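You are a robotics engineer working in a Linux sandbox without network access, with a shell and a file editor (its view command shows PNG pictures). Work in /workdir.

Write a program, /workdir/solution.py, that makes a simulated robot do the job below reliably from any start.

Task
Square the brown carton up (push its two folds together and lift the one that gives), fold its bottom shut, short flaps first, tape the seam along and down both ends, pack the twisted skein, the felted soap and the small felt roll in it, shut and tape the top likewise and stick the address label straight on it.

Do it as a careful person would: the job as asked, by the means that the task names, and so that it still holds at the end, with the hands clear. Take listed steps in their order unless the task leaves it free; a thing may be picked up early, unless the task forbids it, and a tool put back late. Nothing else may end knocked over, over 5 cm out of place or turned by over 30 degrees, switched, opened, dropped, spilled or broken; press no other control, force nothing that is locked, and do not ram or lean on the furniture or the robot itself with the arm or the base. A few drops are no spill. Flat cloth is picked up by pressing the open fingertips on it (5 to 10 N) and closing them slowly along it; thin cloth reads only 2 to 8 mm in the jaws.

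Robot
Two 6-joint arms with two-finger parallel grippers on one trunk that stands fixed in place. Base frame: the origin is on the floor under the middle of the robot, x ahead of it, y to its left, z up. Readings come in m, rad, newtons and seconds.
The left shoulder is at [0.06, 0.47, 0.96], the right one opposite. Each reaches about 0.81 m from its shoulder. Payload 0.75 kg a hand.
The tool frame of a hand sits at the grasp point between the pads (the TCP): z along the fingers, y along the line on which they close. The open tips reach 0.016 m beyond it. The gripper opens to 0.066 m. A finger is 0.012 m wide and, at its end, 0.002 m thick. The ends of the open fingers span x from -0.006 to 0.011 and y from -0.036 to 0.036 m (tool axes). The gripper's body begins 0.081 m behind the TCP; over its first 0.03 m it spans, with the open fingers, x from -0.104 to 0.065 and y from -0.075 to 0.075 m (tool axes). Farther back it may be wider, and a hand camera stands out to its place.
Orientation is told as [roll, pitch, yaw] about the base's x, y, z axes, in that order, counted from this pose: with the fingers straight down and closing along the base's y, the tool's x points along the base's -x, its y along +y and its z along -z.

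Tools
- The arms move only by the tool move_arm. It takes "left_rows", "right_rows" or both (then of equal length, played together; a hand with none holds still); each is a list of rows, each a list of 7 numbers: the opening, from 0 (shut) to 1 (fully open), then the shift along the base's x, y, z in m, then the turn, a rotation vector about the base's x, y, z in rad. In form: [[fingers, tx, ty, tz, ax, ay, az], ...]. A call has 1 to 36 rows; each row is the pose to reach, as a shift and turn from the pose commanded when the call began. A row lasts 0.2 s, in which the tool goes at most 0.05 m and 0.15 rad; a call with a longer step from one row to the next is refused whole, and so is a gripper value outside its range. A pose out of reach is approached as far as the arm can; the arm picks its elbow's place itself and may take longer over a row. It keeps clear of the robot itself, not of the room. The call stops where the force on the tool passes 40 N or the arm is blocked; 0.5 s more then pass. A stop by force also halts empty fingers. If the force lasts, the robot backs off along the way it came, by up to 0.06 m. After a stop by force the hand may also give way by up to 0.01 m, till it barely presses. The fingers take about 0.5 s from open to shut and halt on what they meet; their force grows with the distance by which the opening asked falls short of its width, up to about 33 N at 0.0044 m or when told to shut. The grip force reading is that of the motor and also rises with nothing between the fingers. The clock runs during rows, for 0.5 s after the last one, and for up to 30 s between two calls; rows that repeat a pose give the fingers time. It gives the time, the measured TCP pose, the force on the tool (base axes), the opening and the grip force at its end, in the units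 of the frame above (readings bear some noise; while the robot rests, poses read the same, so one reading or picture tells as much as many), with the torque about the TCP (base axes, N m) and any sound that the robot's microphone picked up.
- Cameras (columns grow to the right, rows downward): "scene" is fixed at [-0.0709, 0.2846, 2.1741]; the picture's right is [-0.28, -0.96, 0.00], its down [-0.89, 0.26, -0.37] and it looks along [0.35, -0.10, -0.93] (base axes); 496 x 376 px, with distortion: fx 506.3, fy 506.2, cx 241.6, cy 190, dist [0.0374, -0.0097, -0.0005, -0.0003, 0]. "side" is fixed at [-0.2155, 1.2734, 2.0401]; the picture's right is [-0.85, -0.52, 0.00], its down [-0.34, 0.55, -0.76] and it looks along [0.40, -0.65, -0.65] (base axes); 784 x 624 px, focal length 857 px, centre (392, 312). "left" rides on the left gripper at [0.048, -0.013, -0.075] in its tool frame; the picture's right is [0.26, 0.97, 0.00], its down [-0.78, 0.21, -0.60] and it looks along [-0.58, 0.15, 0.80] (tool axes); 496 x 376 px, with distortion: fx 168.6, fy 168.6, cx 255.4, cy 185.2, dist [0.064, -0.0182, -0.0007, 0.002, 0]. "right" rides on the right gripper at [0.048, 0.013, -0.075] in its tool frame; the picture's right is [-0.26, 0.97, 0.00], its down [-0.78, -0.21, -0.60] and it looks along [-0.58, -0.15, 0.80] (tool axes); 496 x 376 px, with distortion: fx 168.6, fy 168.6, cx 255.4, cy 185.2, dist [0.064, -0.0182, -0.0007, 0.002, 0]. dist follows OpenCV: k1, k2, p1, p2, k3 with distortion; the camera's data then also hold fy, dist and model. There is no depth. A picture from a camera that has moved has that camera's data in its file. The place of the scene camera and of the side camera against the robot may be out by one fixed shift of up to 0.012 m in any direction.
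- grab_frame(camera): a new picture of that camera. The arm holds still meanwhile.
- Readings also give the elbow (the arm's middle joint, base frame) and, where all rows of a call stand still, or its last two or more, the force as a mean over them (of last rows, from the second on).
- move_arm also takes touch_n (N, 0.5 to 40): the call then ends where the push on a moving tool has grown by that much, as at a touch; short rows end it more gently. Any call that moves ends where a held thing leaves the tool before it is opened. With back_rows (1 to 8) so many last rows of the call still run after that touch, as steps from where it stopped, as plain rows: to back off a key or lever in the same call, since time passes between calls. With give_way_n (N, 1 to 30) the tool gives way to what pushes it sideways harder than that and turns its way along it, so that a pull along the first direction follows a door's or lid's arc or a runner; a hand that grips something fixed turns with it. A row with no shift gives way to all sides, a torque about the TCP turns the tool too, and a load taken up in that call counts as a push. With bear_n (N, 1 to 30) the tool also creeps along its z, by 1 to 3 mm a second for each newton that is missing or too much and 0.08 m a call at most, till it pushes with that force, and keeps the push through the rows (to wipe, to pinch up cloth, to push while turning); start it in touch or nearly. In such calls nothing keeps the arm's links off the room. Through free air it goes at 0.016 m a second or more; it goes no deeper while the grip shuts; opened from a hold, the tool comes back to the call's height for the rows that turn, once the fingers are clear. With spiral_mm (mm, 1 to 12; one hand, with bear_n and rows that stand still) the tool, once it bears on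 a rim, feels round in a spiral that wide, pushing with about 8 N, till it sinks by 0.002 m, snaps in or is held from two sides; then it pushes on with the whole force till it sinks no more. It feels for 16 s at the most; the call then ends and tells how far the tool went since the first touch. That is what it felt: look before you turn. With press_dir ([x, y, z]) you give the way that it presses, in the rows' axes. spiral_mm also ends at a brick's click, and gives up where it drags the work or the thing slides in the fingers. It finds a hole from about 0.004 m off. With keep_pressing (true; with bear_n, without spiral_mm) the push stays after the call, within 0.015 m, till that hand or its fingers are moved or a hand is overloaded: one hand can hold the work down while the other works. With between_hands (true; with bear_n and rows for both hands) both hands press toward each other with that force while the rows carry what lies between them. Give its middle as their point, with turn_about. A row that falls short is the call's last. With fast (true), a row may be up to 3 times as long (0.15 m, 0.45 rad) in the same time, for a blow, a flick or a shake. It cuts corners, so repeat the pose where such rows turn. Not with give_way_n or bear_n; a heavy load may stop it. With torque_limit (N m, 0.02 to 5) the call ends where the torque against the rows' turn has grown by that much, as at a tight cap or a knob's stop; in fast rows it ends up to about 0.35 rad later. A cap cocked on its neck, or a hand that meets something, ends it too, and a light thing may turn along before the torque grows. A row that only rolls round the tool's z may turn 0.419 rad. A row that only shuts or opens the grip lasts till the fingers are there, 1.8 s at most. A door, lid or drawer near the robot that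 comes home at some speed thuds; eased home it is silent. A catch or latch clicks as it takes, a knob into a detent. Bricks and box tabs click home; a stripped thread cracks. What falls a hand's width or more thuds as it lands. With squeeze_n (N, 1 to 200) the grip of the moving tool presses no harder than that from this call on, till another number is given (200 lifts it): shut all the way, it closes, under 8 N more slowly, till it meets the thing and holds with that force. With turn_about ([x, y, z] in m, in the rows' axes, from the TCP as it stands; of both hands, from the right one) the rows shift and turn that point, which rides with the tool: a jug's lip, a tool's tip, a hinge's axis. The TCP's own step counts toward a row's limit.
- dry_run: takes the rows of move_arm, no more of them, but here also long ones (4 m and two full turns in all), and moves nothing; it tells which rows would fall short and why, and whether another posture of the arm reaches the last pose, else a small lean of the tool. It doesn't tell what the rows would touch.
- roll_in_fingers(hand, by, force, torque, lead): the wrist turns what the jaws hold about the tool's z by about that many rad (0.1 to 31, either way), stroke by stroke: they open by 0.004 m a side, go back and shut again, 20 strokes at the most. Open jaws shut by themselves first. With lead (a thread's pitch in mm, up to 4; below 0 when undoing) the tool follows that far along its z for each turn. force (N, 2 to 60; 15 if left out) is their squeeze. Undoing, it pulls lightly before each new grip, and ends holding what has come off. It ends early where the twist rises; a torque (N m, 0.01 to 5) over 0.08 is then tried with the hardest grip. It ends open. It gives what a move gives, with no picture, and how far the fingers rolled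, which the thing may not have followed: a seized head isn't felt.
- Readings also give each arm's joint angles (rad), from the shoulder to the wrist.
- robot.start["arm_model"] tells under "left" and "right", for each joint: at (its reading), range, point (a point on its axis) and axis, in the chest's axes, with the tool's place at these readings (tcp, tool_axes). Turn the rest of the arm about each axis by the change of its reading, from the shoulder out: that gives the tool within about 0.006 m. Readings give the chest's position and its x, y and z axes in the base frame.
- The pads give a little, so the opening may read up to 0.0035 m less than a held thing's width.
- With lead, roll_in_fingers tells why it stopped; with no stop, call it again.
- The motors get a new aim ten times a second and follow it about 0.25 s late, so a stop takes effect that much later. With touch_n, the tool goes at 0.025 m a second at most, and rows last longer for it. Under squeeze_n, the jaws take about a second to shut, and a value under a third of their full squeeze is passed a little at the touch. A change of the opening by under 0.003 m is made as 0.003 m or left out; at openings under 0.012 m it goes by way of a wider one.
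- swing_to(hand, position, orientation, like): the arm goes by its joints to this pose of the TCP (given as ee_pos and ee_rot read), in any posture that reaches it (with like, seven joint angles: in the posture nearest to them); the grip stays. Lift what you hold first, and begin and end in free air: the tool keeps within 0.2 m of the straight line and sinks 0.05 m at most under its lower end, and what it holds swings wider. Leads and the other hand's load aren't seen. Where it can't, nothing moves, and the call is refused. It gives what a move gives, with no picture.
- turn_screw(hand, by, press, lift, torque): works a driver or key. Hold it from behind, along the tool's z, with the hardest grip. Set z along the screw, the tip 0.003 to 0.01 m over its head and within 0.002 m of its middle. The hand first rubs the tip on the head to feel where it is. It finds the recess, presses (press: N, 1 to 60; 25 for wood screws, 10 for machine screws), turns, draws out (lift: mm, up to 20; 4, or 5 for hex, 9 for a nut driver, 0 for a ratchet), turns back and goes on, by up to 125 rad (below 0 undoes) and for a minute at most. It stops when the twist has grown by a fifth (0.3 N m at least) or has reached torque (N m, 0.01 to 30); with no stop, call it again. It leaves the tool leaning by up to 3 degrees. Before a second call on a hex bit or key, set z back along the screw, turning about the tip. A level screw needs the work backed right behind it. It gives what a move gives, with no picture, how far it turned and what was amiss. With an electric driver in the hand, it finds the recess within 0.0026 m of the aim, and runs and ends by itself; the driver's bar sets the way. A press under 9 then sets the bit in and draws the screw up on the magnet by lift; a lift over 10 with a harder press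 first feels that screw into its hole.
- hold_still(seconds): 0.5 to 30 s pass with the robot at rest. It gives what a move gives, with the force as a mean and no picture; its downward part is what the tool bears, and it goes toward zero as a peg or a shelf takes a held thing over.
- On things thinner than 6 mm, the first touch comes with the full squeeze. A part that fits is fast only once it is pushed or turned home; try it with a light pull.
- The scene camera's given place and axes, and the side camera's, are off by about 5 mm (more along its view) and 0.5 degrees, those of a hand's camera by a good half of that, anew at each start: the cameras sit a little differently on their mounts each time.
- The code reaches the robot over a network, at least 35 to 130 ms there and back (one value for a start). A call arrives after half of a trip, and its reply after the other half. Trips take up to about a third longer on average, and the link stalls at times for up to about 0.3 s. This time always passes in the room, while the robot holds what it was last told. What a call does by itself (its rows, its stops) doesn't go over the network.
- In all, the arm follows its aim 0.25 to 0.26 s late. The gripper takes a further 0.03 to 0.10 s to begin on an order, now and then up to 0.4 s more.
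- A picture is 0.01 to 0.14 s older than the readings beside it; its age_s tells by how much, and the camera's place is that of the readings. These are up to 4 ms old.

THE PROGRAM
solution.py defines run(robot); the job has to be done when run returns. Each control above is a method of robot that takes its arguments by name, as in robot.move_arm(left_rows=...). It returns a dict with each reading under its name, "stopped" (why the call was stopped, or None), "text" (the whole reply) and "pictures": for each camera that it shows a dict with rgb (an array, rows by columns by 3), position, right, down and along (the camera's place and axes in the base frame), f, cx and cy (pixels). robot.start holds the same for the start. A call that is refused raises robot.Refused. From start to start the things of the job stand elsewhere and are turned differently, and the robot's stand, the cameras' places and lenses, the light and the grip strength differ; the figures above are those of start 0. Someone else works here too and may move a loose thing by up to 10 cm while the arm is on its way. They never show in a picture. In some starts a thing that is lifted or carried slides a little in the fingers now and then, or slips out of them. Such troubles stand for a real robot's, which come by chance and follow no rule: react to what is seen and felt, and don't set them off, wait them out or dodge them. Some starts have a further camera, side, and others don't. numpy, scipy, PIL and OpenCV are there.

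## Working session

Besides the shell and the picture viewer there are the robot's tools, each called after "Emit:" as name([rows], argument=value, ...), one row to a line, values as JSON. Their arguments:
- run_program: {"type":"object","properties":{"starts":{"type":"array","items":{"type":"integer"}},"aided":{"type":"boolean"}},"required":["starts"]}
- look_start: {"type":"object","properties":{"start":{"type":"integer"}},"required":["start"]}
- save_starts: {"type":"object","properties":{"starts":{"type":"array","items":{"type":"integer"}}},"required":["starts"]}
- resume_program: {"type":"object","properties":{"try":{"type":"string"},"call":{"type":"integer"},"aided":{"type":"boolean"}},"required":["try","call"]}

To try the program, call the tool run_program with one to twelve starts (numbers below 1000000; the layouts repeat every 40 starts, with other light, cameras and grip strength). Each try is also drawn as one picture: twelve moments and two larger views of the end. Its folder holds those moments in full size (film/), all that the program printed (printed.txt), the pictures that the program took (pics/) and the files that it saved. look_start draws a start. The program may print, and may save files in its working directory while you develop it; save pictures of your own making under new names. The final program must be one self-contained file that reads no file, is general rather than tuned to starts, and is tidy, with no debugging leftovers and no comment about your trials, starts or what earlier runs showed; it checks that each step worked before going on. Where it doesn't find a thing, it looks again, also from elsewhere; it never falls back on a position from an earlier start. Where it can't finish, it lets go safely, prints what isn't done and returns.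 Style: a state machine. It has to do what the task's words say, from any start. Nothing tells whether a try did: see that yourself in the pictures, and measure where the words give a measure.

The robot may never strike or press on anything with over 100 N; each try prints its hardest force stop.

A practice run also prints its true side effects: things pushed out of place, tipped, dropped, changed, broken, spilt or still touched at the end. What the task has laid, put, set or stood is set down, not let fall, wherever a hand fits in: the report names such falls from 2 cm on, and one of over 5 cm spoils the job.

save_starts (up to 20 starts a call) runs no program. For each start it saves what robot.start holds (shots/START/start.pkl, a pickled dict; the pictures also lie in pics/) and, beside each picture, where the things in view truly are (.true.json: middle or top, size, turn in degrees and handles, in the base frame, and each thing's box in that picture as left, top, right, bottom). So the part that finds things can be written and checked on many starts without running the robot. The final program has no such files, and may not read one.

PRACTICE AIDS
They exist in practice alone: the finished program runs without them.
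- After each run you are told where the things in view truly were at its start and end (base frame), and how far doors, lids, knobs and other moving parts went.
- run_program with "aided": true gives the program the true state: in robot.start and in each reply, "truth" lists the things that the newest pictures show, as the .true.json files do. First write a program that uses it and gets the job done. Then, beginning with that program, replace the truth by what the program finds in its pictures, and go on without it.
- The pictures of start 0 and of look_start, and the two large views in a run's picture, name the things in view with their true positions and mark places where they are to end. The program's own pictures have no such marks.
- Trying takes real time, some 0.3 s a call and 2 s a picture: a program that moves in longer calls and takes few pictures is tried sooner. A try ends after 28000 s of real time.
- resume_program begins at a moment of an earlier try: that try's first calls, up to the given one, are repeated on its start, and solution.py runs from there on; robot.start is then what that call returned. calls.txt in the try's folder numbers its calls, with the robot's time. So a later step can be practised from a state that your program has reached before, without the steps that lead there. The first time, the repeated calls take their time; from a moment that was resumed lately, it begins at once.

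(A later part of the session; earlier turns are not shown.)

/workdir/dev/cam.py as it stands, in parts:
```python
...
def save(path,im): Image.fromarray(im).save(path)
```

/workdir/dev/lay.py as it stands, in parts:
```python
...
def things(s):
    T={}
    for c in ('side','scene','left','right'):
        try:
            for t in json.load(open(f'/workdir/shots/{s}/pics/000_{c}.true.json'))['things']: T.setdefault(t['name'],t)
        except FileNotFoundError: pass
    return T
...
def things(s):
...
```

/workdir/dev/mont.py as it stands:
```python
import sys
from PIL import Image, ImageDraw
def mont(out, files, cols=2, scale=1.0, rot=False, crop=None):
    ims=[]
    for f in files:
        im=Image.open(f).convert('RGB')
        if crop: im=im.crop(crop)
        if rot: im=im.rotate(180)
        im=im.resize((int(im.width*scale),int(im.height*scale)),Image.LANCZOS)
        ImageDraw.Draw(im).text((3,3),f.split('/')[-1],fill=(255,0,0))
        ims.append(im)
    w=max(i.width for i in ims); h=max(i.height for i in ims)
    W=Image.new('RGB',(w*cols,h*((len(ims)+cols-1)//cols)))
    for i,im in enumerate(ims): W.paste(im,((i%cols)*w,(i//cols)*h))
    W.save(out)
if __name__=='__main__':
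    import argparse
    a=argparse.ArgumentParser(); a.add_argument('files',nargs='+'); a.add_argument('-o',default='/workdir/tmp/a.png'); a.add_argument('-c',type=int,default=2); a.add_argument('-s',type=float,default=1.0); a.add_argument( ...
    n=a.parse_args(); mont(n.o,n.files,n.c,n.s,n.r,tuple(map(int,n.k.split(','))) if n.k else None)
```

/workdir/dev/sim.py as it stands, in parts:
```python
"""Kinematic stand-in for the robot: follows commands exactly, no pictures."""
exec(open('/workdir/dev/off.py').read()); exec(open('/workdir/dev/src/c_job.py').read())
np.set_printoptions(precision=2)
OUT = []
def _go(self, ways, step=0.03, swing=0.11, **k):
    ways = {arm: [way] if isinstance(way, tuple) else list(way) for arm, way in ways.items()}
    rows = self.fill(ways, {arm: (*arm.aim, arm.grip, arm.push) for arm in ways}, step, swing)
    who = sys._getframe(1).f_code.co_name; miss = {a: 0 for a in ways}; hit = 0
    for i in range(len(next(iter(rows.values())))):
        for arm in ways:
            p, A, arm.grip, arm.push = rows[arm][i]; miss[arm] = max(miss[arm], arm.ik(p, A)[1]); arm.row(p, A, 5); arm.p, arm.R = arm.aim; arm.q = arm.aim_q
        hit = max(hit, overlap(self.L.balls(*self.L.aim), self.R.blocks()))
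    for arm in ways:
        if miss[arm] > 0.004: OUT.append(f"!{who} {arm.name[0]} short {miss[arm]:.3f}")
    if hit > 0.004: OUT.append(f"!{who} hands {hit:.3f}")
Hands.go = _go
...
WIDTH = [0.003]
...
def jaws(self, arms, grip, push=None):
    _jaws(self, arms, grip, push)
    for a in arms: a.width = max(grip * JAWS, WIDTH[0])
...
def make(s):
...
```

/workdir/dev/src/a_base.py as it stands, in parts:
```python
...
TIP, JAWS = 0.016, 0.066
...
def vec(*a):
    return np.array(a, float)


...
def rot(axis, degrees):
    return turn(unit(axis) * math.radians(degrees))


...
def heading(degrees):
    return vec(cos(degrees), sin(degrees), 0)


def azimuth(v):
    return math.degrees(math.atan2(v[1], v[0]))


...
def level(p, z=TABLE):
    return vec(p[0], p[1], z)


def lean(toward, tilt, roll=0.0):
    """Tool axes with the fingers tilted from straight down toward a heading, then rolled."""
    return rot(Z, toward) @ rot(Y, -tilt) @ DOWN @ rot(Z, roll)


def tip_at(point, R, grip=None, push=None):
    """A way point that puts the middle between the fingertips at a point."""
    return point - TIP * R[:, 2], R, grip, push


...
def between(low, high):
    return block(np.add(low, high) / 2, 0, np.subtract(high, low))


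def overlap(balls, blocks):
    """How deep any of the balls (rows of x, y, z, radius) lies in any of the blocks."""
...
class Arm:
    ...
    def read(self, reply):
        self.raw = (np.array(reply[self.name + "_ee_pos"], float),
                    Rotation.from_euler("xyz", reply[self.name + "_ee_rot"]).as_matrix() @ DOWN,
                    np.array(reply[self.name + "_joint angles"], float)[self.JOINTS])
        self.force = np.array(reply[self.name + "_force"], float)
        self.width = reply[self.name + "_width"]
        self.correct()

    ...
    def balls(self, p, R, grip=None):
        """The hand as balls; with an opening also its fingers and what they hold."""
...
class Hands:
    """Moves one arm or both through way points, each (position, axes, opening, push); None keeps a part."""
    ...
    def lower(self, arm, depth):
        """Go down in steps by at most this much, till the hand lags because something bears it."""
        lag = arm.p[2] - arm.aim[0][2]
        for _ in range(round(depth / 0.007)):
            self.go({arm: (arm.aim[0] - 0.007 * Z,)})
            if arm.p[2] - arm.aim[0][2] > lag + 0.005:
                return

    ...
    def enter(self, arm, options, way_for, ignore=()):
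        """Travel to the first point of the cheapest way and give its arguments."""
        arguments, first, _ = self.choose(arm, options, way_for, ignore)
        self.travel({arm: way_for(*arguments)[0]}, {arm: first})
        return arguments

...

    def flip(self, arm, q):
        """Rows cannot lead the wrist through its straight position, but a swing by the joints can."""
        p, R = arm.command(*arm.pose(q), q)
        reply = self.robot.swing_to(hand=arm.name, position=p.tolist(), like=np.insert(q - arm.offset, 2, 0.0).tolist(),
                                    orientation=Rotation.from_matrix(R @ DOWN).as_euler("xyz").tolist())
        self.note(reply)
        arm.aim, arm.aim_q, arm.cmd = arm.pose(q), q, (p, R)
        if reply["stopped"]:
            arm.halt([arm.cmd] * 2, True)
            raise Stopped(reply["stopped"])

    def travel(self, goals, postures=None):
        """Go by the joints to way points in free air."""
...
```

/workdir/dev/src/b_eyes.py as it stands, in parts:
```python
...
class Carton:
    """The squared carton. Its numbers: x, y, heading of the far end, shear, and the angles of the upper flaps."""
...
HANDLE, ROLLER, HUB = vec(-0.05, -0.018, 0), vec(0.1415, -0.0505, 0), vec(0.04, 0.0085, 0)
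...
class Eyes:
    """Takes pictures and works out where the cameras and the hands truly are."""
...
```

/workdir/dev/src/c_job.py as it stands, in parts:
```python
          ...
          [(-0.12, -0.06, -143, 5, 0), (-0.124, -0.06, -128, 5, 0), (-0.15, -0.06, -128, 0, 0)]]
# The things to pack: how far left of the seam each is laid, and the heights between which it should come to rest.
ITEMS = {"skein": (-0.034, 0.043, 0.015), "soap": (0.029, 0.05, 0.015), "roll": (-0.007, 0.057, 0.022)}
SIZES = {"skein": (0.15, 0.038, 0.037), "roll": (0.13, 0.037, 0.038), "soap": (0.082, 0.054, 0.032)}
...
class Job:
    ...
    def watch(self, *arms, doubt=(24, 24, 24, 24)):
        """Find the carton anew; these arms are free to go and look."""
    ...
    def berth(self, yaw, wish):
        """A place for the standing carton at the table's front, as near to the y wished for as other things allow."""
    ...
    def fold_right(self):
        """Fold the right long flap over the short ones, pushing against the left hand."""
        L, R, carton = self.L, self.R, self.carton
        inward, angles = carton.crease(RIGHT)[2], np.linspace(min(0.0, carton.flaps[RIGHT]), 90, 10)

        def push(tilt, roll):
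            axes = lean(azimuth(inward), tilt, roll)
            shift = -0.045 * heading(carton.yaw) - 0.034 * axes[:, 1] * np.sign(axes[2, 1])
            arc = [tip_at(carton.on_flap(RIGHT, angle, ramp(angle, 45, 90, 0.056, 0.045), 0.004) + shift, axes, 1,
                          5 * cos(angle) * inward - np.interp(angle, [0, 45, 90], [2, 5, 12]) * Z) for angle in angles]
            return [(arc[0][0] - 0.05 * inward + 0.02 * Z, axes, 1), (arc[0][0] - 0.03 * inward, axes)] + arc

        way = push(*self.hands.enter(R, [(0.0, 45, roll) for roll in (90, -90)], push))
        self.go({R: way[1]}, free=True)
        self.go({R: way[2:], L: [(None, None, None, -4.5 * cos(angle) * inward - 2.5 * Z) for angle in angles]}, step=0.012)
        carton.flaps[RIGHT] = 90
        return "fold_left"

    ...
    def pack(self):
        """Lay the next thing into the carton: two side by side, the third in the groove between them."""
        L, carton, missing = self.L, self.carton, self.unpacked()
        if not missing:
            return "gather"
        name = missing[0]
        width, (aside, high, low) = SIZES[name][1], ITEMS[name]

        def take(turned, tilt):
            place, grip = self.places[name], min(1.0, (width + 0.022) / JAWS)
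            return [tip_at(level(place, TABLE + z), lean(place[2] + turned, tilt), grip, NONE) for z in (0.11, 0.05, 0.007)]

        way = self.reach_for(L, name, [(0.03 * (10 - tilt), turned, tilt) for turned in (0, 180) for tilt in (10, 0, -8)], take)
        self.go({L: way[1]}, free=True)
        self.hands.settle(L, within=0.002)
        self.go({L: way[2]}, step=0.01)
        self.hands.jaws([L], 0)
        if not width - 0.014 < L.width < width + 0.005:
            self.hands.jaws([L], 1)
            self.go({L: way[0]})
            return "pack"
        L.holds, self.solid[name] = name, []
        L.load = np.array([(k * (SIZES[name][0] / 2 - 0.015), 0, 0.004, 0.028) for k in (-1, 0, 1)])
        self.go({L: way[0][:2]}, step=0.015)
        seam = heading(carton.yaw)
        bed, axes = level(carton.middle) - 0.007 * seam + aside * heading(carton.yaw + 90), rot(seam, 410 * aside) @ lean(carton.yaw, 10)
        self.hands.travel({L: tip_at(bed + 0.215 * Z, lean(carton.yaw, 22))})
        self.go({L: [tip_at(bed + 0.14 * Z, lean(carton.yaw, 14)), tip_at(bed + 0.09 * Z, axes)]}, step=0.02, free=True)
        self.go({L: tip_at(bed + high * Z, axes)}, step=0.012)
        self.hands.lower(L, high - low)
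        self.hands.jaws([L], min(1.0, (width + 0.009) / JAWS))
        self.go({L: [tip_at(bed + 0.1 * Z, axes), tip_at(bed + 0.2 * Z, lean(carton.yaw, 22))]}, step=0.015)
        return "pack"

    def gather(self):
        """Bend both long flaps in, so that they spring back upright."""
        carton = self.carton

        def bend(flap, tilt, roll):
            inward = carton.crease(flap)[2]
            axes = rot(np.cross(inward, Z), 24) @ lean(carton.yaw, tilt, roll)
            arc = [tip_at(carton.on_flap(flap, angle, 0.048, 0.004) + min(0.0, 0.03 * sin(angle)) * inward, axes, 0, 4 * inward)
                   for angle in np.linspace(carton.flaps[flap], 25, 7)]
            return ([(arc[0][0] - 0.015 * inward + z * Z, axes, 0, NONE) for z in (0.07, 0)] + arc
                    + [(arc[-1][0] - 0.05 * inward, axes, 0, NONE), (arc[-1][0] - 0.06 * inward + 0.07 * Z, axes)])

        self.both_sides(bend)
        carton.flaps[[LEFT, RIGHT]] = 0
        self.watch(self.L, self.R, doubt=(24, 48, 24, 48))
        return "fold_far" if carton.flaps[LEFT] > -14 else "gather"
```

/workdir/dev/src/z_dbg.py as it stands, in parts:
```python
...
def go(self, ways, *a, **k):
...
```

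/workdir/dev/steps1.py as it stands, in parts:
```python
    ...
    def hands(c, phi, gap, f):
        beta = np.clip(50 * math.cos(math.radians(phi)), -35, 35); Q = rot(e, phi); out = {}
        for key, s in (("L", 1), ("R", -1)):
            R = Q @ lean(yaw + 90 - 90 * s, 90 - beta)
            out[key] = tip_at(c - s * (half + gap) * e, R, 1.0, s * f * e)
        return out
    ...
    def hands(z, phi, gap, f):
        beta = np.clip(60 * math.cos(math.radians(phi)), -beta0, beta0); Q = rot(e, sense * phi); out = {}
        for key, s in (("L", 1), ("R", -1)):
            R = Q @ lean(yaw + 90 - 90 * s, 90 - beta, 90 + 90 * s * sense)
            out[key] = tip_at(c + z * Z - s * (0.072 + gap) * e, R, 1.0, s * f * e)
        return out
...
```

Emit:
resume_program(try="089_start0", call=212, aided=true)

```text
start 0: the program ran to its end; ended at 663 s after 160 calls; force stops 0; side effects: order back is still touched; order right top is still touched; order front top is still touched; picture: runs/090_start0/film.png
truly, at the start (base frame, m): brown carton middle [0.495, 0.122, 0.742], turned -85.0 degrees; twisted skein middle [0.518, 0.536, 0.758], turned 175.0 degrees; brown carton inside top [0.451, 0.119, 0.813], turned -85.0 degrees; felted soap middle [0.387, 0.399, 0.756], turned 102.0 degrees; small felt roll middle [0.474, 0.335, 0.759], turned -74.0 degrees; address label middle [0.499, -0.385, 0.815], turned -81.0 degrees; leaflet middle [0.709, 0.42, 0.887], turned -88.0 degrees; brown carton left bottom flap middle [0.41, 0.15, 0.748], turned to 0.0 degrees (shut 90.0, open 0.0); brown carton left wall middle [0.492, 0.157, 0.748], turned to 2.0 degrees (shut 90.0, open 0.0); brown carton back bottom flap middle [0.421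, -0.024, 0.751], turned to 0.0 degrees (shut 90.0, open 0.0); brown carton left top flap middle [0.574, 0.164, 0.748], turned to 0.0 degrees (shut 90.0, open 0.0); brown carton front bottom flap middle [0.409, 0.115, 0.742], turned to 0.0 degrees (shut 90.0, open 0.0); brown carton front top flap middle [0.581, 0.13, 0.742], turned to 0.0 degrees (shut 90.0, open 0.0); brown carton back wall middle [0.507, -0.017, 0.751], turned to 178.0 degrees (shut 90.0, open 0.0); teal tape gun middle [0.531, -0.195, 0.769], turned -3.0 degrees; brown carton back top flap middle [0.593, -0.01, 0.751], turned to 0.0 degrees (shut 90.0, open 0.0)
truly, at the end (base frame, m): brown carton middle [0.392, -0.061, 0.792], turned 153.0 degrees; twisted skein middle [0.397, -0.04, 0.766], turned 153.0 degrees; brown carton inside top [0.425, 0.003, 0.748], turned 153.0 degrees; felted soap middle [0.432, 0.039, 0.761], turned 157.0 degrees; small felt roll middle [0.416, -0.007, 0.766], turned -26.0 degrees; address label middle [0.499, -0.385, 0.815], turned -81.0 degrees; brown carton right top flap middle [0.358, 0.038, 0.83], turned to 104.8 degrees (shut 90.0, open 0.0); brown carton front top flap middle [0.392, -0.061, 0.879], turned to 0.8 degrees (shut 90.0, open 0.0); brown carton back top flap middle [0.452, 0.069, 0.879], turned to 0.2 degrees (shut 90.0, open 0.0); brown carton right wall middle [0.327, 0.053, 0.792], turned to 87.3 degrees (shut 90.0, open 0.0); brown carton back wall middle [0.452, 0.069, 0.792], turned to 92.7 degrees (shut 90.0, open 0.0); brown carton back bottom flap middle [0.436, 0.038, 0.742], turned to 90.0 degrees (shut 90.0, open 0.0); brown carton left top flap middle [0.485, -0.03, 0.844], turned to 82.0 degrees (shut 90.0, open 0.0); brown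 carton left bottom flap middle [0.485, -0.03, 0.745], turned to 89.7 degrees (shut 90.0, open 0.0); brown carton left wall middle [0.517, -0.044, 0.792], turned to 87.3 degrees (shut 90.0, open 0.0); teal tape gun middle [0.531, -0.191, 0.769], turned -3.0 degrees
truly, parts that move: brown carton left bottom flap turns from 90 (shut) to 0 (open) degrees: 0 at the start, 0 to 90 on the way, 89.7 at the end; brown carton left wall turns from 90 (shut) to 0 (open) degrees: 2 at the start, 2 to 87.3 on the way, 87.3 at the end; brown carton back bottom flap turns from 90 (shut) to 0 (open) degrees: 0 at the start, 0 to 90.3 on the way, 90 at the end; brown carton left top flap turns from 90 (shut) to 0 (open) degrees: 0 at the start, 0 to 139.8 on the way, 82 at the end; brown carton front bottom flap turns from 90 (shut) to 0 (open) degrees: 0 at the start, 0 to 90.3 on the way, 90 at the end; brown carton front top flap turns from 90 (shut) to 0 (open) degrees: 0 at the start, -78.7 to 4.8 on the way, 0.8 at the end; brown carton back wall turns from 90 (shut) to 0 (open) degrees: 178 at the start, 92.7 to 178 on the way, 92.7 at the end; brown carton back top flap turns from 90 (shut) to 0 (open) degrees: 0 at the start, -77.6 to 1.5 on the way, 0.2 at the end
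resumed 089_start0/state212.key pack 0.001
  fit 281 upright 0.403 0.061 8 sh3 q0.86 -5,1,-0@3/0 -6,1,-0@1/0 -6,3,-0@-0/0 -5,1,-0@4/5 1s
  fit 292 upright 0.384 0.021 -81 sh3 q0.83 -7,1,-0@1/0 -6,1,-0@2/0 -5,1,-0@1/0 -6,2,-0@-0/0 1s
  fit 305 upright 0.384 0.021 -81 sh3 q0.87 -6,2,-0@76/74 -8,3,-0@1/0 -8,2,-0@-2/0 -7,1,-0@-1/-1 1s
  fit 314 upright 0.383 0.021 -82 sh3 q0.80 -8,2,-0@74/74 -6,2,-0@2/0 -5,2,-0@1/0 -6,2,-0@-2/-1 1s
  fit 327 upright 0.382 0.018 -83 sh2 q0.86 -7,2,-0@80/79 -7,2,-0@2/0 -6,3,-0@1/0 -7,3,-0@-1/-1 1s
  fit 336 upright 0.383 0.018 -84 sh3 q0.80 -7,2,-0@78/79 -6,3,-0@2/0 -5,2,-0@2/0 -6,1,-0@-1/-0 1s
  fit 349 upright 0.380 0.015 -85 sh2 q0.88 -7,3,-0@84/82 -7,4,-0@1/0 -8,3,-0@2/0 -7,3,-0@-0/-0 1s
  fit 360 upright 0.413 0.013 -28 sh4 q0.83 -6,1,-0@84/82 -7,2,-0@1/0 -6,1,-0@1/0 -5,1,-0@1/1 1s
  fit 369 upright 0.417 0.012 -32 sh5 q0.83 -9,-0,-0@81/82 -8,3,-0@2/0 -6,7,-0@106/106 -7,3,-0@-1/0 1s
  OFF 371 fold_right:1380 right q [ 1.01  0.17  2.21  0.63  0.01 -2.2 ] aim [ 0.99  0.17  2.21 -0.63 -0.03 -0.96]
    ~~~^^^^^^^^^^^^^^^^^^^^^
  File "solution.py", line 351, in go
    raise Stopped(f"the {arm.name} hand does not get there")
<run_path>.Stopped: the right hand does not get there

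pack@212 pack@232 pack@252 pack@270 gather@272 fold_far@281 fold_far@305 fold_far@327 fold_near@349 fold_right@369 -> fold_right
```

```bash
cd /workdir; python3 - <<'E'
p='dev/src/c_job.py'; s=open(p).read()
s=s.replace('''# The things to pack: how far left of the seam each is laid, and the heights between which it should come to rest.
ITEMS = {"skein": (-0.034, 0.043, 0.015), "soap": (0.029, 0.05, 0.015), "roll": (-0.007, 0.057, 0.022)}''',
'''# The things to pack and where each is laid: from the carton's middle toward its far end and to the left, and the height
# from which it is lowered by feel. They keep to the near end, so that the far flap has room to be creased.
ITEMS = {"skein": (-0.025, -0.034, 0.043), "soap": (-0.025, 0.029, 0.05), "roll": (-0.033, -0.007, 0.057)}''')
a=s.index("        seam = heading(carton.yaw)\n        bed, axes"); b=s.index("    def gather")
s=s[:a]+'''        bed = level(carton.middle) + rot(Z, carton.yaw) @ vec(along, aside, 0)
        seam = heading(carton.yaw)
        shaft = [tip_at(bed + k * (0.007 + along) * -seam + z * Z, rot(seam, 410 * aside * slant) @ lean(carton.yaw, tilt))
                 for k, z, slant, tilt in ((1, 0.215, 0, 22), (1, 0.14, 0, 14), (1, 0.09, 1, 10), (0, high + 0.01, 1, 2), (0, high, 1, 2))]
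        self.hands.travel({L: shaft[0]})
        self.go({L: shaft[1:3]}, step=0.02, free=True)
        self.go({L: shaft[3:]}, step=0.012)
        self.hands.lower(L, high - 0.015)
        self.hands.jaws([L], min(1.0, (width + 0.009) / JAWS))
        self.go({L: [(L.aim[0] + 0.035 * Z,)] + shaft[2::-1]}, step=0.015)
        return "pack"

'''+s[b:]
s=s.replace("width, (aside, high, low) = SIZES","width, (along, aside, high) = SIZES")
s=s.replace("[(0.03 * (10 - tilt), turned, tilt) for turned in (0, 180) for tilt in (10, 0, -8)]","[(0.03 * abs(tilt - 4), turned, tilt) for turned in (0, 180) for tilt in (-8, 4, 14)]")
s=s.replace('''        def push(tilt, roll):
            axes = lean(azimuth(inward), tilt, roll)
''','''        def push(skew, tilt, roll):
            axes = lean(azimuth(inward) + skew, tilt, roll)
''')
s=s.replace('''        way = push(*self.hands.enter(R, [(0.0, 45, roll) for roll in (90, -90)], push))
''','''        options = [(0.02 * abs(skew) + 0.02 * abs(tilt - 45), skew, tilt, roll) for skew in (0, 12, 24) for tilt in (35, 45, 55) for roll in (90, -90)]
        way = push(*self.hands.enter(R, options, push))
''')
open(p,'w').write(s)
p='dev/sim.py'; s=open(p).read()
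s=s.replace("hit = 0\n","hit = 0; sing = {a: 9 for a in ways}; room = 0\n").replace("arm.q = arm.aim_q\n","arm.q = arm.aim_q; sing[arm] = min(sing[arm], abs(arm.q[4]))\n            room = max(room, overlap(arm.balls(*arm.aim), self.solid['table'] + self.solid['stand']), overlap(arm.balls(*arm.aim, 0), self.solid['stand']))\n")
s=s.replace("    if hit >","        if sing[arm] < 0.15: OUT.append(f'!{who} {arm.name[0]} sing {sing[arm]:.2f}')\n    if room > 0: OUT.append(f'!{who} room {room:.3f}')\n    if hit >")
s+='''
def flip(self, arm, q):
    arm.aim, arm.aim_q = arm.pose(q), q; arm.p, arm.R = arm.aim; OUT.append("flip" + arm.name[0])
Hands.flip = flip
TILT = [40]
def find_held_gun(*a):
    axes = lean(0, TILT[0], 180).T; return (-axes @ HANDLE, axes), 1
Eyes.look = lambda *a: None
'''
open(p,'w').write(s)
E
cat > tmp/q.py <<'E'
exec(open('/workdir/dev/sim.py').read())
for s, front in ((3, 0.18), (15, 0.22), (22, 0.25), (0, 0.33), (21, 0.38), (11, 0.36)):
  for pose in ("bottom up", "upright"):
    job = make(s); job.front = front
    job.solid["back"] = [between((job.front + 0.35, -0.02, 0), (1, 0.7, 1.04)), between((job.front + 0.49, -1, 0), (1, 1, 1.1))]
    job.carton = Carton(pose, *job.berth(*((10, 0.07) if pose == "upright" else (-70, 0.03)))); job.watch(job.L, job.R); WIDTH[0] = 0.003
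    for st in ("fold_far", "fold_near", "fold_right", "fold_left", "take_gun", "tape", "put_gun"):
        if st == "take_gun": WIDTH[0] = 0.022
        OUT.append(st[5:7].upper() or "T"); getattr(job, st)()
    print(s, pose[0], job.carton.numbers[:2], *OUT)
E
python3 tmp/q.py
```

```text
3 b [0.36 0.02] FA l[0.055,-20,180,0.055,-20,180]0.0 r[6]0.2 NE r[-0.025,20,0,-0.025,20,0]0.1 RI r[0,35,-90]0.2 LE GU r[]1.1 !take_gun r sing 0.10 !take_gun r sing 0.14 !take_gun r sing 0.10 T l[90]0.3 flipl UN !put_gun r sing 0.10 !put_gun r sing 0.10
3 u [0.36 0.02] FA l[0.055,-20,180,0.055,-20,180]0.2 r[6]0.2 NE r[-0.025,20,0,-0.025,20,0]0.0 RI r[0,55,-90]0.4 flipr LE GU r[]1.2 !take_gun r sing 0.10 !take_gun r sing 0.14 !take_gun r sing 0.10 T !roll_tape r short 0.136 !roll_tape r short 0.165 !roll_tape r short 0.130 !tape hands 0.007 l[90]0.1 !roll_tape r short 0.219 !roll_tape room 0.027 !roll_tape r short 0.305 !roll_tape room 0.094 !roll_tape r short 0.323 !roll_tape room 0.142 !roll_tape r short 0.337 !roll_tape room 0.170 !roll_tape r short 0.350 !roll_tape room 0.199 !roll_tape r short 0.342 !roll_tape room 0.197 !tape r short 0.233 !tape room 0.128 UN !travel room 0.002 !put_gun r sing 0.10 !put_gun r sing 0.10
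15 b [ 0.36 -0.03] FA l[0.055,-20,180,0.055,-20,180]0.0 r[6]0.2 NE r[-0.025,20,0,-0.025,20,0]0.0 RI r[0,35,-90]0.2 LE GU r[]0.2 T l[-90]0.1 UN
15 u [ 0.36 -0.03] FA l[0.055,-42,180,0.055,-42,180]2.6 r[6]0.2 NE r[-0.025,20,0,-0.025,20,0]0.0 RI r[12,45,90]0.4 LE GU r[]0.2 T l[-90]0.1 !roll_tape room 0.016 !roll_tape room 0.020 !tape room 0.021 UN
22 b [0.36 0.07] FA l[0.055,-20,180,0.055,-20,180]0.1 r[6]0.2 NE r[-0.025,0,0,-0.025,0,0]1.7 !let_go r short 0.005 RI r[0,35,-90]0.2 LE GU r[]0.1 T l[-90]0.1 !roll_tape r short 0.007 !tape r short 0.017 UN
22 u [0.36 0.07] FA l[0.055,-20,180,0.055,-20,180]0.2 r[6]0.2 NE r[-0.025,20,0,-0.025,20,0]0.4 RI r[0,35,-90]0.2 LE GU r[]0.1 T l[-90]0.1 !roll_tape room 0.016 !roll_tape room 0.020 !tape room 0.021 UN
0 b [0.42 0.02] FA l[0.055,-20,180,0.055,-20,180]0.0 r[6]0.2 NE r[-0.025,0,0,-0.025,0,0]1.0 RI r[0,35,-90]0.2 LE GU r[]0.1 T l[-90]0.1 UN
0 u [0.42 0.02] FA l[0.055,-20,180,0.055,-20,180]0.4 r[6]0.2 NE r[-0.025,20,0,-0.025,20,0]0.4 RI r[0,35,-90]0.3 LE GU r[]0.1 T l[-90]0.1 UN
21 b [0.47 0.02] FA l[0.055,-20,180,0.055,-20,180]0.0 r[12]0.3 NE r[-0.025,0,0,-0.025,0,0]4.1 !let_go r short 0.023 RI r[0,45,-90]0.1 LE GU r[]0.9 !take_gun r sing 0.12 !jaws r sing 0.12 T l[-90]1.0 !tape l short 0.008 UN !put_gun r sing 0.13 !jaws r sing 0.13
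21 u [0.47 0.02] FA l[0.055,-30,180,0.055,-30,180]0.8 r[6]0.2 NE r[-0.025,0,0,-0.025,0,0]1.0 RI r[0,35,-90]0.3 LE GU r[]0.9 !take_gun r sing 0.12 !jaws r sing 0.12 T l[-90]0.4 UN !put_gun r sing 0.13 !jaws r sing 0.13
11 b [0.45 0.04] FA l[0.055,-20,180,0.055,-20,180]0.0 r[6]0.2 NE r[-0.025,0,0,-0.025,0,0]4.6 !set_down r short 0.007 !let_go r short 0.022 RI r[0,45,-90]0.1 LE GU r[]0.3 T l[-90]0.1 UN
11 u [0.45 0.04] FA l[0.055,-30,180,0.055,-30,180]0.6 r[6]0.2 NE r[-0.025,0,0,-0.025,0,0]1.5 RI r[0,35,-90]0.2 LE GU r[]0.3 T l[-90]0.1 UN
```

```bash
cd /workdir; grep -l snap runs/*/printed.txt runs/*/log.txt; for f in $(grep -l snap runs/*/printed.txt | tail -3); do echo $f; grep -B4 -A1 snap $f | cut -c1-220 | head -14; done; grep -B14 -A1 snap runs/083_start0/log.txt | grep -E "ROLLER|heard" | sed 's/.*ROLLER/ROLLER/' | cut -c1-150
```

```text
runs/044_start2/printed.txt
runs/049_start2/printed.txt
runs/051_start2/printed.txt
runs/083_start0/log.txt
runs/084_start0/log.txt
runs/044_start2/printed.txt
   T ([0.387, 0.075, 0.861], 171.0, 90) bbf=87 bw=91 fbf=87 ftf=1 lbf=93 lw=89 rbf=104 rtf=0 rw=89 
   q [ 0.49  0.39  1.59  0.86  1.07 -0.08] [0.8  0.32 1.11 0.44 1.02 2.42]
[238s] 90 -3.3 l: tip [0.417 0.066 0.887] e [ 0.  2. -4.] r [-0.  0. -0.] F [ 1.  2. 15.] w 0.066
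   T ([0.387, 0.067, 0.861], 171.0, 90) bbf=86 btf=6 bw=91 fbf=87 ftf=-5 lbf=93 lw=89 rbf=104 rw=89 
  TEXT heard: snap
   0.0 roller [0.371 0.01  0.932] off(uvw) [-7. -0. -6.] rot [-0.  2. -0.] yaw -8.0 tilt 90 z [0.917, 1.248] F [ 5.  9. -0.] w 0.0219 []
runs/049_start2/printed.txt
   steady s,n,z [-43.  13.  11.] psi -112 box [0.375 0.027] 149.0 [91, 90] off [0. 1. 9.] F [-4. -6.  2.]
   0.0 s,n,z [-12.  17.  11.] psi -112 box [0.375 0.027] 149.0 [91, 90] off [-1. -1.  9.] F [-2. -8.  0.]
   0.03 s,n,z [17. 13. 10.] psi -116 box [0.375 0.027] 149.0 [91, 90] off [-2. -1. -0.] F [2. 8. 8.]
   0.06 s,n,z [51. 14. 11.] psi -126 box [0.375 0.026] 149.0 [91, 90] off [-3.  1. -2.] F [-1. -9. -0.]
  TEXT heard: snap
   0.08 s,n,z [69. 16. 10.] psi -137 box [0.375 0.026] 149.0 [91, 90] off [-1.  2. -2.] F [ -0. -10.  -1.]
runs/051_start2/printed.txt
   -128 9.1 s,n,z [128.  -5. -76.] psi -129 box [0.383 0.009] 156.0 [91, 90] off [ 3. -7. -5.] F [-6. 15. -2.]
   away 0.01 -0.7 s,n,z [132.  -3. -73.] psi -129 box [0.383 0.009] 156.0 [91, 90] off [ 2. -9. -6.] F [-0. -5. -4.]
   away 0.03 -3.9 s,n,z [154.  -1. -73.] psi -129 box [0.383 0.009] 156.0 [91, 90] off [ 3. -8. -3.] F [  2. -12.  -5.]
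  REACH right short by 0.004 going to [0.174 0.101 1.145] q [ 1.6   0.69  0.43 -0.7   1.6   0.12]
  TEXT heard: snap
   up s,n,z [157.   4.  43.] psi -122 box [0.383 0.009] 156.0 [91, 90] off [ 7. -5.  1.] F [  1. -14. -10.]
   heard: rip
ROLLER [-118.    5.  -44.] psi -145 err [-5.  0.  5.] boxerr [-2.  1.] -0
ROLLER [-118.    0.  -79.] psi -146 err [-5.  4.  1.] boxerr [-2.  1.] -0
ROLLER [-117.   -2.  -75.] psi -139 err [-8.  6. -2.] boxerr [-2.  1.] -0
ROLLER [-123.    1.  -64.] psi -125 err [-7.  5. -1.] boxerr [-2.  1.] -0
ROLLER [-148.   -1.  -62.] psi -126 err [-7.  5. -0.] boxerr [-2.  1.] -0
   heard: snap
```

```bash
cd /workdir; python3 dev/mont.py -r -c 3 runs/084_start0/pics/{178,191,193,195}_right.png runs/084_start0/pics/206_left.png runs/084_start0/pics/207_right.png
```

```text
(no output)
```

View /workdir/tmp/a.png

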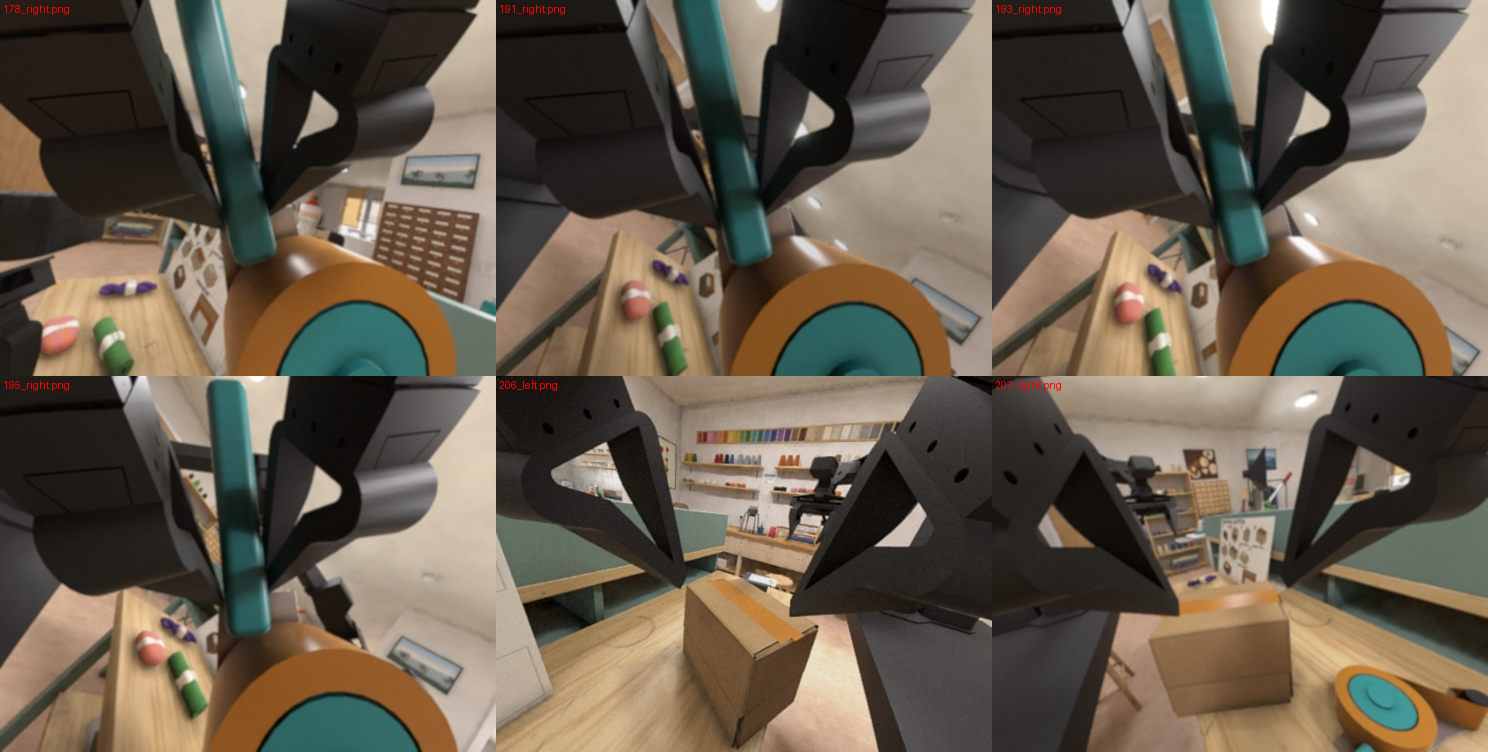

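```bash
cd /workdir; python3 - <<'E'
from PIL import Image
import numpy as np
a=Image.open('runs/084_start0/pics/206_left.png').rotate(180).crop((160,180,360,376)).resize((700,686),Image.BICUBIC)
a=Image.fromarray((255*(np.array(a)[...,:3]/255.)**0.6).astype('uint8'))
b=Image.open('runs/084_start0/pics/208_scene.png').crop((200,110,340,250)).resize((686,686),Image.BICUBIC).convert('RGB')
b=Image.fromarray((255*(np.array(b)/255.)**0.7).astype('uint8'))
c=Image.new('RGB',(1386,686)); c.paste(a,(0,0)); c.paste(b,(700,0)); c.resize((1040,515)).save('tmp/a.png')
E
sed -n '/== tape/,/== put_gun/p' runs/084_start0/log.txt | grep -E "heard|held" | cut -c1-100 | tr '\n' ' '; echo; grep -E "s,n,z|heard" runs/051_start2/printed.txt | tail -32 | cut -c1-70
```

```text
  held 36 roller [0.153 0.035 0.113] q0.79   held 35 roller [0.153 0.037 0.111] q0.74   held 35 roller [0.154 0.036 0.112] q0.76   held 36 roller [0.152 0.033 0.114] q0.77    heard: rip   held 37 roller [0.152 0.031 0.115] q0.79    heard: rip   held 36 roller [0.154 0.031 0.114] q0.78    heard: rip   held 37 roller [0.151 0.031 0.116] q0.79    heard: rip   held 36 roller [0.154 0.031 0.114] q0.78    heard: rip, rip   held 36 roller [0.154 0.032 0.113] q0.78    heard: rip, rip, rip   held 37 roller [0.152 0.03  0.116] q0.79    heard: rip   held 36 roller [0.152 0.032 0.116] q0.79    heard: rip   held 36 roller [0.154 0.03  0.114] q0.79   held 35 roller [0.149 0.054 0.107] q0.78 
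    s,n,z [122.  -5. -58.] psi -157 box [0.381 0.008] 155.0 [91, 90] o
   lower 11.5 s,n,z [122.  -1. -91.] psi -158 box [0.383 0.009] 156.0 
   -150 9.5 s,n,z [122.  -4. -81.] psi -150 box [0.383 0.009] 156.0 [9
   -143 7.7 s,n,z [123.  -2. -82.] psi -143 box [0.383 0.009] 156.0 [9
   -136 8.1 s,n,z [123.  -4. -81.] psi -136 box [0.383 0.009] 156.0 [9
   -128 9.1 s,n,z [128.  -5. -76.] psi -129 box [0.383 0.009] 156.0 [9
   away 0.01 -0.7 s,n,z [132.  -3. -73.] psi -129 box [0.383 0.009] 15
   away 0.03 -3.9 s,n,z [154.  -1. -73.] psi -129 box [0.383 0.009] 15
  TEXT heard: snap
   up s,n,z [157.   4.  43.] psi -122 box [0.383 0.009] 156.0 [91, 90]
```

View /workdir/tmp/a.png

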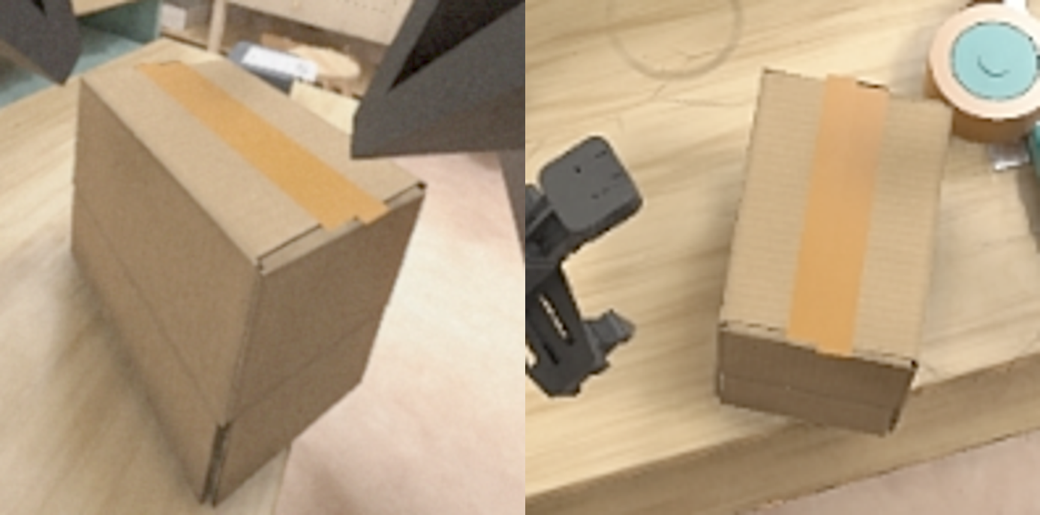

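```bash
cd /workdir; grep -E "ROLLER|heard" runs/083_start0/log.txt | sed 's/.*ROLLER/R/; s/boxerr.*//' | tail -48 | tr -s ' ' | tr '\n' ';'; echo; echo; sed -n '/== tape/,/== put_gun/p' runs/084_start0/log.txt | tail -17 | cut -c1-110; echo; grep -E "s,n,z|heard" runs/051_start2/printed.txt | sed 's/box.*//' | tr -s ' ' | tr '\n' ';'; for r in 046 047 048 049 050; do echo; echo $r;  grep -E "s,n,z|heard" runs/${r}_start2/printed.txt | sed 's/box.*//; s/.*s,n,z//' | tr -s ' ' | tr '\n' ';'; done
```

```text
R [155. -3. -63.] psi -92 err [-8. 5. 1.] ;R [128. -3. -68.] psi -93 err [-7. 4. 2.] ;R [122. -2. -69.] psi -96 err [-7. 6. 1.] ; heard: rip;R [123. -3. -42.] psi -98 err [-7. 5. 2.] ; heard: rip;R [124. -3. -19.] psi -103 err [-8. 6. 1.] ; heard: rip;R [116. 2. 7.] psi -111 err [-8. 5. 1.] ;R [95. 4. 10.] psi -112 err [-7. 4. 1.] ;R [97. -1. 11.] psi -116 err [-8. 3. 0.] ; heard: rip;R [87. -9. 11.] psi -118 err [-9. 6. 0.] ; heard: rip;R [45. -6. 11.] psi -111 err [-6. 6. 1.] ; heard: rip;R [19. -4. 11.] psi -112 err [-7. 8. 1.] ; heard: rip;R [-8. -3. 12.] psi -118 err [-9. 8. -0.] ; heard: rip, rip;R [-42. -4. 11.] psi -127 err [-10. 6. -2.] ; heard: rip;R [-63. -3. 10.] psi -137 err [-10. 3. -1.] ; heard: rip;R [-84. -2. 11.] psi -150 err [-10. 7. -3.] ;R [-116. -1. 1.] psi -150 err [-8. 7. -1.] ; heard: rip;R [-119. 3. -21.] psi -145 err [-4. 3. 5.] ; heard: rip;R [-118. 5. -44.] psi -145 err [-5. 0. 5.] ;R [-118. 0. -79.] psi -146 err [-5. 4. 1.] ;R [-117. -2. -75.] psi -139 err [-8. 6. -2.] ;R [-123. 1. -64.] psi -125 err [-7. 5. -1.] ;R [-148. -1. -62.] psi -126 err [-7. 5. -0.] ; heard: snap;

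   heard: rip, rip
  held 36 roller [0.154 0.032 0.113] q0.78
 [159 263s roll_tape:1417] r [0.261 0.107 1.072] e[ 3 -2 -7] r3 F[ 1 -9  0] w0.0216
   heard: rip, rip, rip
  held 37 roller [0.152 0.03  0.116] q0.79
 [161 267s roll_tape:1417] r [0.189 0.15  1.032] e[ 2  2 -4] r1 F[  2 -12  -6] w0.0216
   heard: rip
  held 36 roller [0.152 0.032 0.116] q0.79
 [163 269s roll_tape:1417] r [0.181 0.152 1.021] e[-7  6 21] r3 F[-8  6  9] w0.0216
   heard: rip
  held 36 roller [0.154 0.03  0.114] q0.79
 [165 271s roll_tape:1417] r [0.211 0.135 0.959] e[ 23 -10   0] r5 F[-1  2 -1] w0.0235
  held 35 roller [0.149 0.054 0.107] q0.78
 [167 275s roll_tape:1417] r [0.211 0.128 1.017] e[-4 -5  1] r2 F[  1 -10  -5] w0.0232
 [168 277s tape:1442] r [0.227 0.128 1.138] e[ 1  2 -8] r1 F[ 0  0 -7] w0.023
 [169 280s tape:1443] l [0.488 0.115 0.968] e[ 1  1 -3] r0 F[-4  1 -2] w0.0656
== put_gun 169

 s,n,z [122. -5. -58.] psi -157 ; lower 11.5 s,n,z [122. -1. -91.] psi -158 ; -150 9.5 s,n,z [122. -4. -81.] psi -150 ; -143 7.7 s,n,z [123. -2. -82.] psi -143 ; -136 8.1 s,n,z [123. -4. -81.] psi -136 ; -128 9.1 s,n,z [128. -5. -76.] psi -129 ; away 0.01 -0.7 s,n,z [132. -3. -73.] psi -129 ; away 0.03 -3.9 s,n,z [154. -1. -73.] psi -129 ; TEXT heard: snap; up s,n,z [157. 4. 43.] psi -122 ;
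046

047
 TEXT heard: rip; TEXT heard: rip;
048
 [-120. -7. -14.] psi -91 ; [-120. -1. -1.] psi -90 ; [-115. 1. 4.] psi -90 ; TEXT heard: rip; [-115. 4. 2.] psi -90 ; TEXT heard: rip; [-119. 14. -19.] psi -95 ; [-119. 16. -17.] psi -102 ; TEXT heard: rip; [-122. 30. -15.] psi -90 ; [-124. 64. -4.] psi -103 ; [-97. 113. -10.] psi -110 ; [-59. 98. -23.] psi -117 ; [-20. 96. -27.] psi -124 ; [-13. 103. -23.] psi -141 ; [ 5. 118. -25.] psi -145 ; [ -6. 105. -42.] psi -151 ; [ -3. 106. -62.] psi -151 ; [ -3. 106. -82.] psi -151 ;
049
 [-124. -6. -52.] psi -89 ; [-121. -3. -67.] psi -96 ; [-121. -3. -42.] psi -100 ; [-122. -2. -23.] psi -109 ; [-121. -3. -7.] psi -114 ; [-113. -5. 8.] psi -118 ; [-95. -8. 10.] psi -119 ; TEXT heard: rip; [-78. -2. 11.] psi -121 ; TEXT heard: rip; [-51. -4. 11.] psi -113 ; [-47. 14. 10.] psi -112 ; [-43. 13. 11.] psi -112 ; [-12. 17. 11.] psi -112 ; [17. 13. 10.] psi -116 ; [51. 14. 11.] psi -126 ; TEXT heard: snap; [69. 16. 10.] psi -137 ; [92. 21. 11.] psi -152 ; [126. 27. -10.] psi -152 ; [125. 20. -31.] psi -156 ; [124. 18. -48.] psi -157 ; [125. 19. -69.] psi -157 ;
050
 [-124. -6. -52.] psi -89 ; [-122. -5. -64.] psi -97 ; [-121. -4. -45.] psi -98 ; TEXT heard: rip; [-122. -3. -23.] psi -102 ; TEXT heard: rip, rip; [-114. -9. 3.] psi -110 ; [-91. -13. 10.] psi -113 ; [-93. -6. 11.] psi -115 ; TEXT heard: rip; [-75. -2. 10.] psi -116 ; TEXT heard: rip; [-48. 0. 11.] psi -112 ; [-47. 3. 11.] psi -112 ; TEXT heard: rip; [-34. -1. 11.] psi -112 ; TEXT heard: rip; [-16. 0. 11.] psi -112 ; TEXT heard: rip; [13. -0. 11.] psi -117 ; TEXT heard: rip; [45. -1. 11.] psi -127 ; TEXT heard: rip; [66. -3. 11.] psi -137 ; TEXT heard: rip; [90. 1. 10.] psi -152 ; [127. 1. -12.] psi -151 ; TEXT heard: rip; [121. -2. -24.] psi -155 ; [121. -3. -40.] psi -157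 ; TEXT heard: rip; [122. -4. -58.] psi -157 ;
```

```bash
cd /workdir; cat dev/e35.py dev/e37.py | cut -c1-230; tail -12 runs/058_start2/printed.txt | cut -c1-200; python3 - <<'E'
import sys; sys.path.insert(0,'dev'); import lay
print(lay.things(0)['address label'])
E
```

```text
def lab(b, cam="side"):
    b.look(cam); t = b.truth.get("address label")
    print("   LAB", t and {k: v for k, v in t.items() if k not in ("name", "box")})
    return t
def run(robot):
    b = Hands(robot); b.L.grip = 1; b.R.grip = 1
    t = lab(b) or lab(b, "scene")
    c = np.array(t["centre"]); ya = t["yaw"] + 90; u = heading(ya)
    R = min((lean(ya, 55, s) for s in (90, -90)), key=lambda R: b.R.cost(min(b.R.postures(c, R)[0], key=b.R.cost)))
    p = c - 0.043 * u
    b.travel(L=(vec(0.3, 0.3, 1.05), lean(-30, 0), 1), R=tip_at(p - 0.06 * u + 0.05 * Z, R, 0.7)); b.joints()
    b.go(R=tip_at(p - 0.03 * u, R), free="R"); b.settle("R"); b.look("right")
    b.go(R=tip_at(p, R), step=0.008); b.show("at", "R"); b.look("right"); lab(b)
    b.go(R=[(None, None, 0)] * 4); b.show("pinch", "R"); b.look("right"); lab(b)
    for k in (0.015, 0.04, 0.08):
        b.go(R=tip_at(p + k * Z - 0.3 * k * u, R), step=0.008); b.show(k, "R"); lab(b)
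    b.look("right")
    b.travel(R=tip_at(vec(0.42, -0.2, 1.0), rot(Z, 20) @ R)); lab(b); b.look("right")
    b.dump()
def lab(b, cam="side"):
    b.look(cam); t = b.truth.get("address label")
    print("   LAB", t and {k: v for k, v in t.items() if k not in ("name", "box", "size")}, b.truth.get("brown carton", {}).get("centre"))
    return t
def run(robot):
    b = Hands(robot); b.L.grip = 1; b.R.grip = 0
    c, ya, yb = frame(b); u = heading(ya + 180); top = c + 0.1745 * Z
    t = lab(b); m = np.array(t["centre"]); m[2] = top[2]
    R = min((lean(ya, 15, s) for s in (0, 180)), key=lambda R: R[:, 0] @ u)
    b.travel(L=tip_at(m + 0.02 * u + 0.06 * Z, R, 0.7)); b.joints(); b.settle("L")
    b.go(L=tip_at(m + 0.02 * u + 0.015 * Z, R), free="L"); b.look("left")
    b.go(L=tip_at(m + 0.02 * u, R, None, -6 * Z), step=0.005); b.show("press"); lab(b)
    b.go(R=[(None, None, 0.15)] * 3); b.show("open", "R"); lab(b); p = b.R.tip + 0.002 * Z; RR = b.R.aim[1]
    for k in (0.005, 0.01, 0.02, 0.04):
        b.go(R=tip_at(p - k * u, RR), step=0.004); b.show(k, "R"); lab(b)
    b.look("right")
    b.go(R=tip_at(p - 0.07 * u + 0.04 * Z - 0.05 * Y, RR)); lab(b)
    b.look("right"); b.look("left")
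    b.go(L=tip_at(m + 0.02 * u + 0.02 * Z, R, None, 0 * Z), free="L"); lab(b)
    b.travel(R=(vec(0.3, -0.2, 1.05), lean(30, 0), 1))
    for k in (-0.01, -0.045):
        b.go(L=tip_at(m + k * u + 0.02 * Z, R), free="L")
        b.go(L=tip_at(m + k * u, R, None, -6 * Z), step=0.005); b.show("press", "L"); lab(b)
        b.go(L=tip_at(m + k * u + 0.02 * Z, R, None, 0 * Z), free="L"); lab(b)
    b.go(L=tip_at(m + 0.06 * Z + 0.05 * u, R), free="L"); b.look("left"); lab(b)
    b.dump()
[314s] 10 r: tip [0.351 0.022 0.925] e [ 0. -3. -3.] r [-0. -0. -0.] F [1. 4. 3.] w 0.0002
   LAB {'centre': [0.379, 0.0, 0.928], 'yaw': -116.0, 'tilt': 9, 'foot_top_z': [0.913, 0.942]} [0.411, 0.077, 0.861]
[315s] 4 r: tip [0.351 0.023 0.919] e [ 1. -3.  0.] r [ 0. -0. -0.] F [-1. -9.  3.] w 0.0002
   LAB {'centre': [0.378, 0.0, 0.924], 'yaw': -116.0, 'tilt': 1, 'foot_top_z': [0.913, 0.935]} [0.411, 0.077, 0.861]
[317s] open r: tip [0.35  0.022 0.915] e [ 0. -3. -4.] r [-1. -0. -0.] F [ -3. -14.  -0.] w 0.0102
   LAB {'centre': [0.377, 0.0, 0.92], 'yaw': -116.0, 'tilt': 1, 'foot_top_z': [0.913, 0.926]} [0.411, 0.077, 0.861]
[318s] 0.01 r: tip [0.339 0.028 0.92 ] e [ 1. -2. -0.] r [-1.  0. -0.] F [ -4. -15.  -0.] w 0.0102
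   LAB {'centre': [0.365, 0.005, 0.922], 'yaw': -116.0, 'tilt': 12, 'foot_top_z': [0.913, 0.932]} [0.4, 0.081, 0.861]
[320s] 0.03 r: tip [0.321 0.036 0.92 ] e [ 1. -3. -1.] r [-1.  0. -1.] F [ -2. -11.   0.] w 0.0102
   LAB {'centre': [0.347, 0.012, 0.922], 'yaw': -116.0, 'tilt': 11, 'foot_top_z': [0.913, 0.93]} [0.382, 0.088, 0.861]
  REACH right short by 0.017 going to [0.287 0.037 0.98 ] q [ 1.43  1.03  0.43 -0.96  1.9   0.1 ]
   LAB {'centre': [0.319, 0.011, 0.946], 'yaw': -113.0, 'tilt': 36, 'foot_top_z': [0.913, 0.979]} [0.331, 0.098, 0.861]
{'name': 'address label', 'centre': [0.499, -0.385, 0.815], 'size': [0.076, 0.114, 0.0], 'yaw': -81.0, 'tilt': 0, 'foot_top_z': [0.814, 0.816], 'box': [469, 208, 518, 233]}
```

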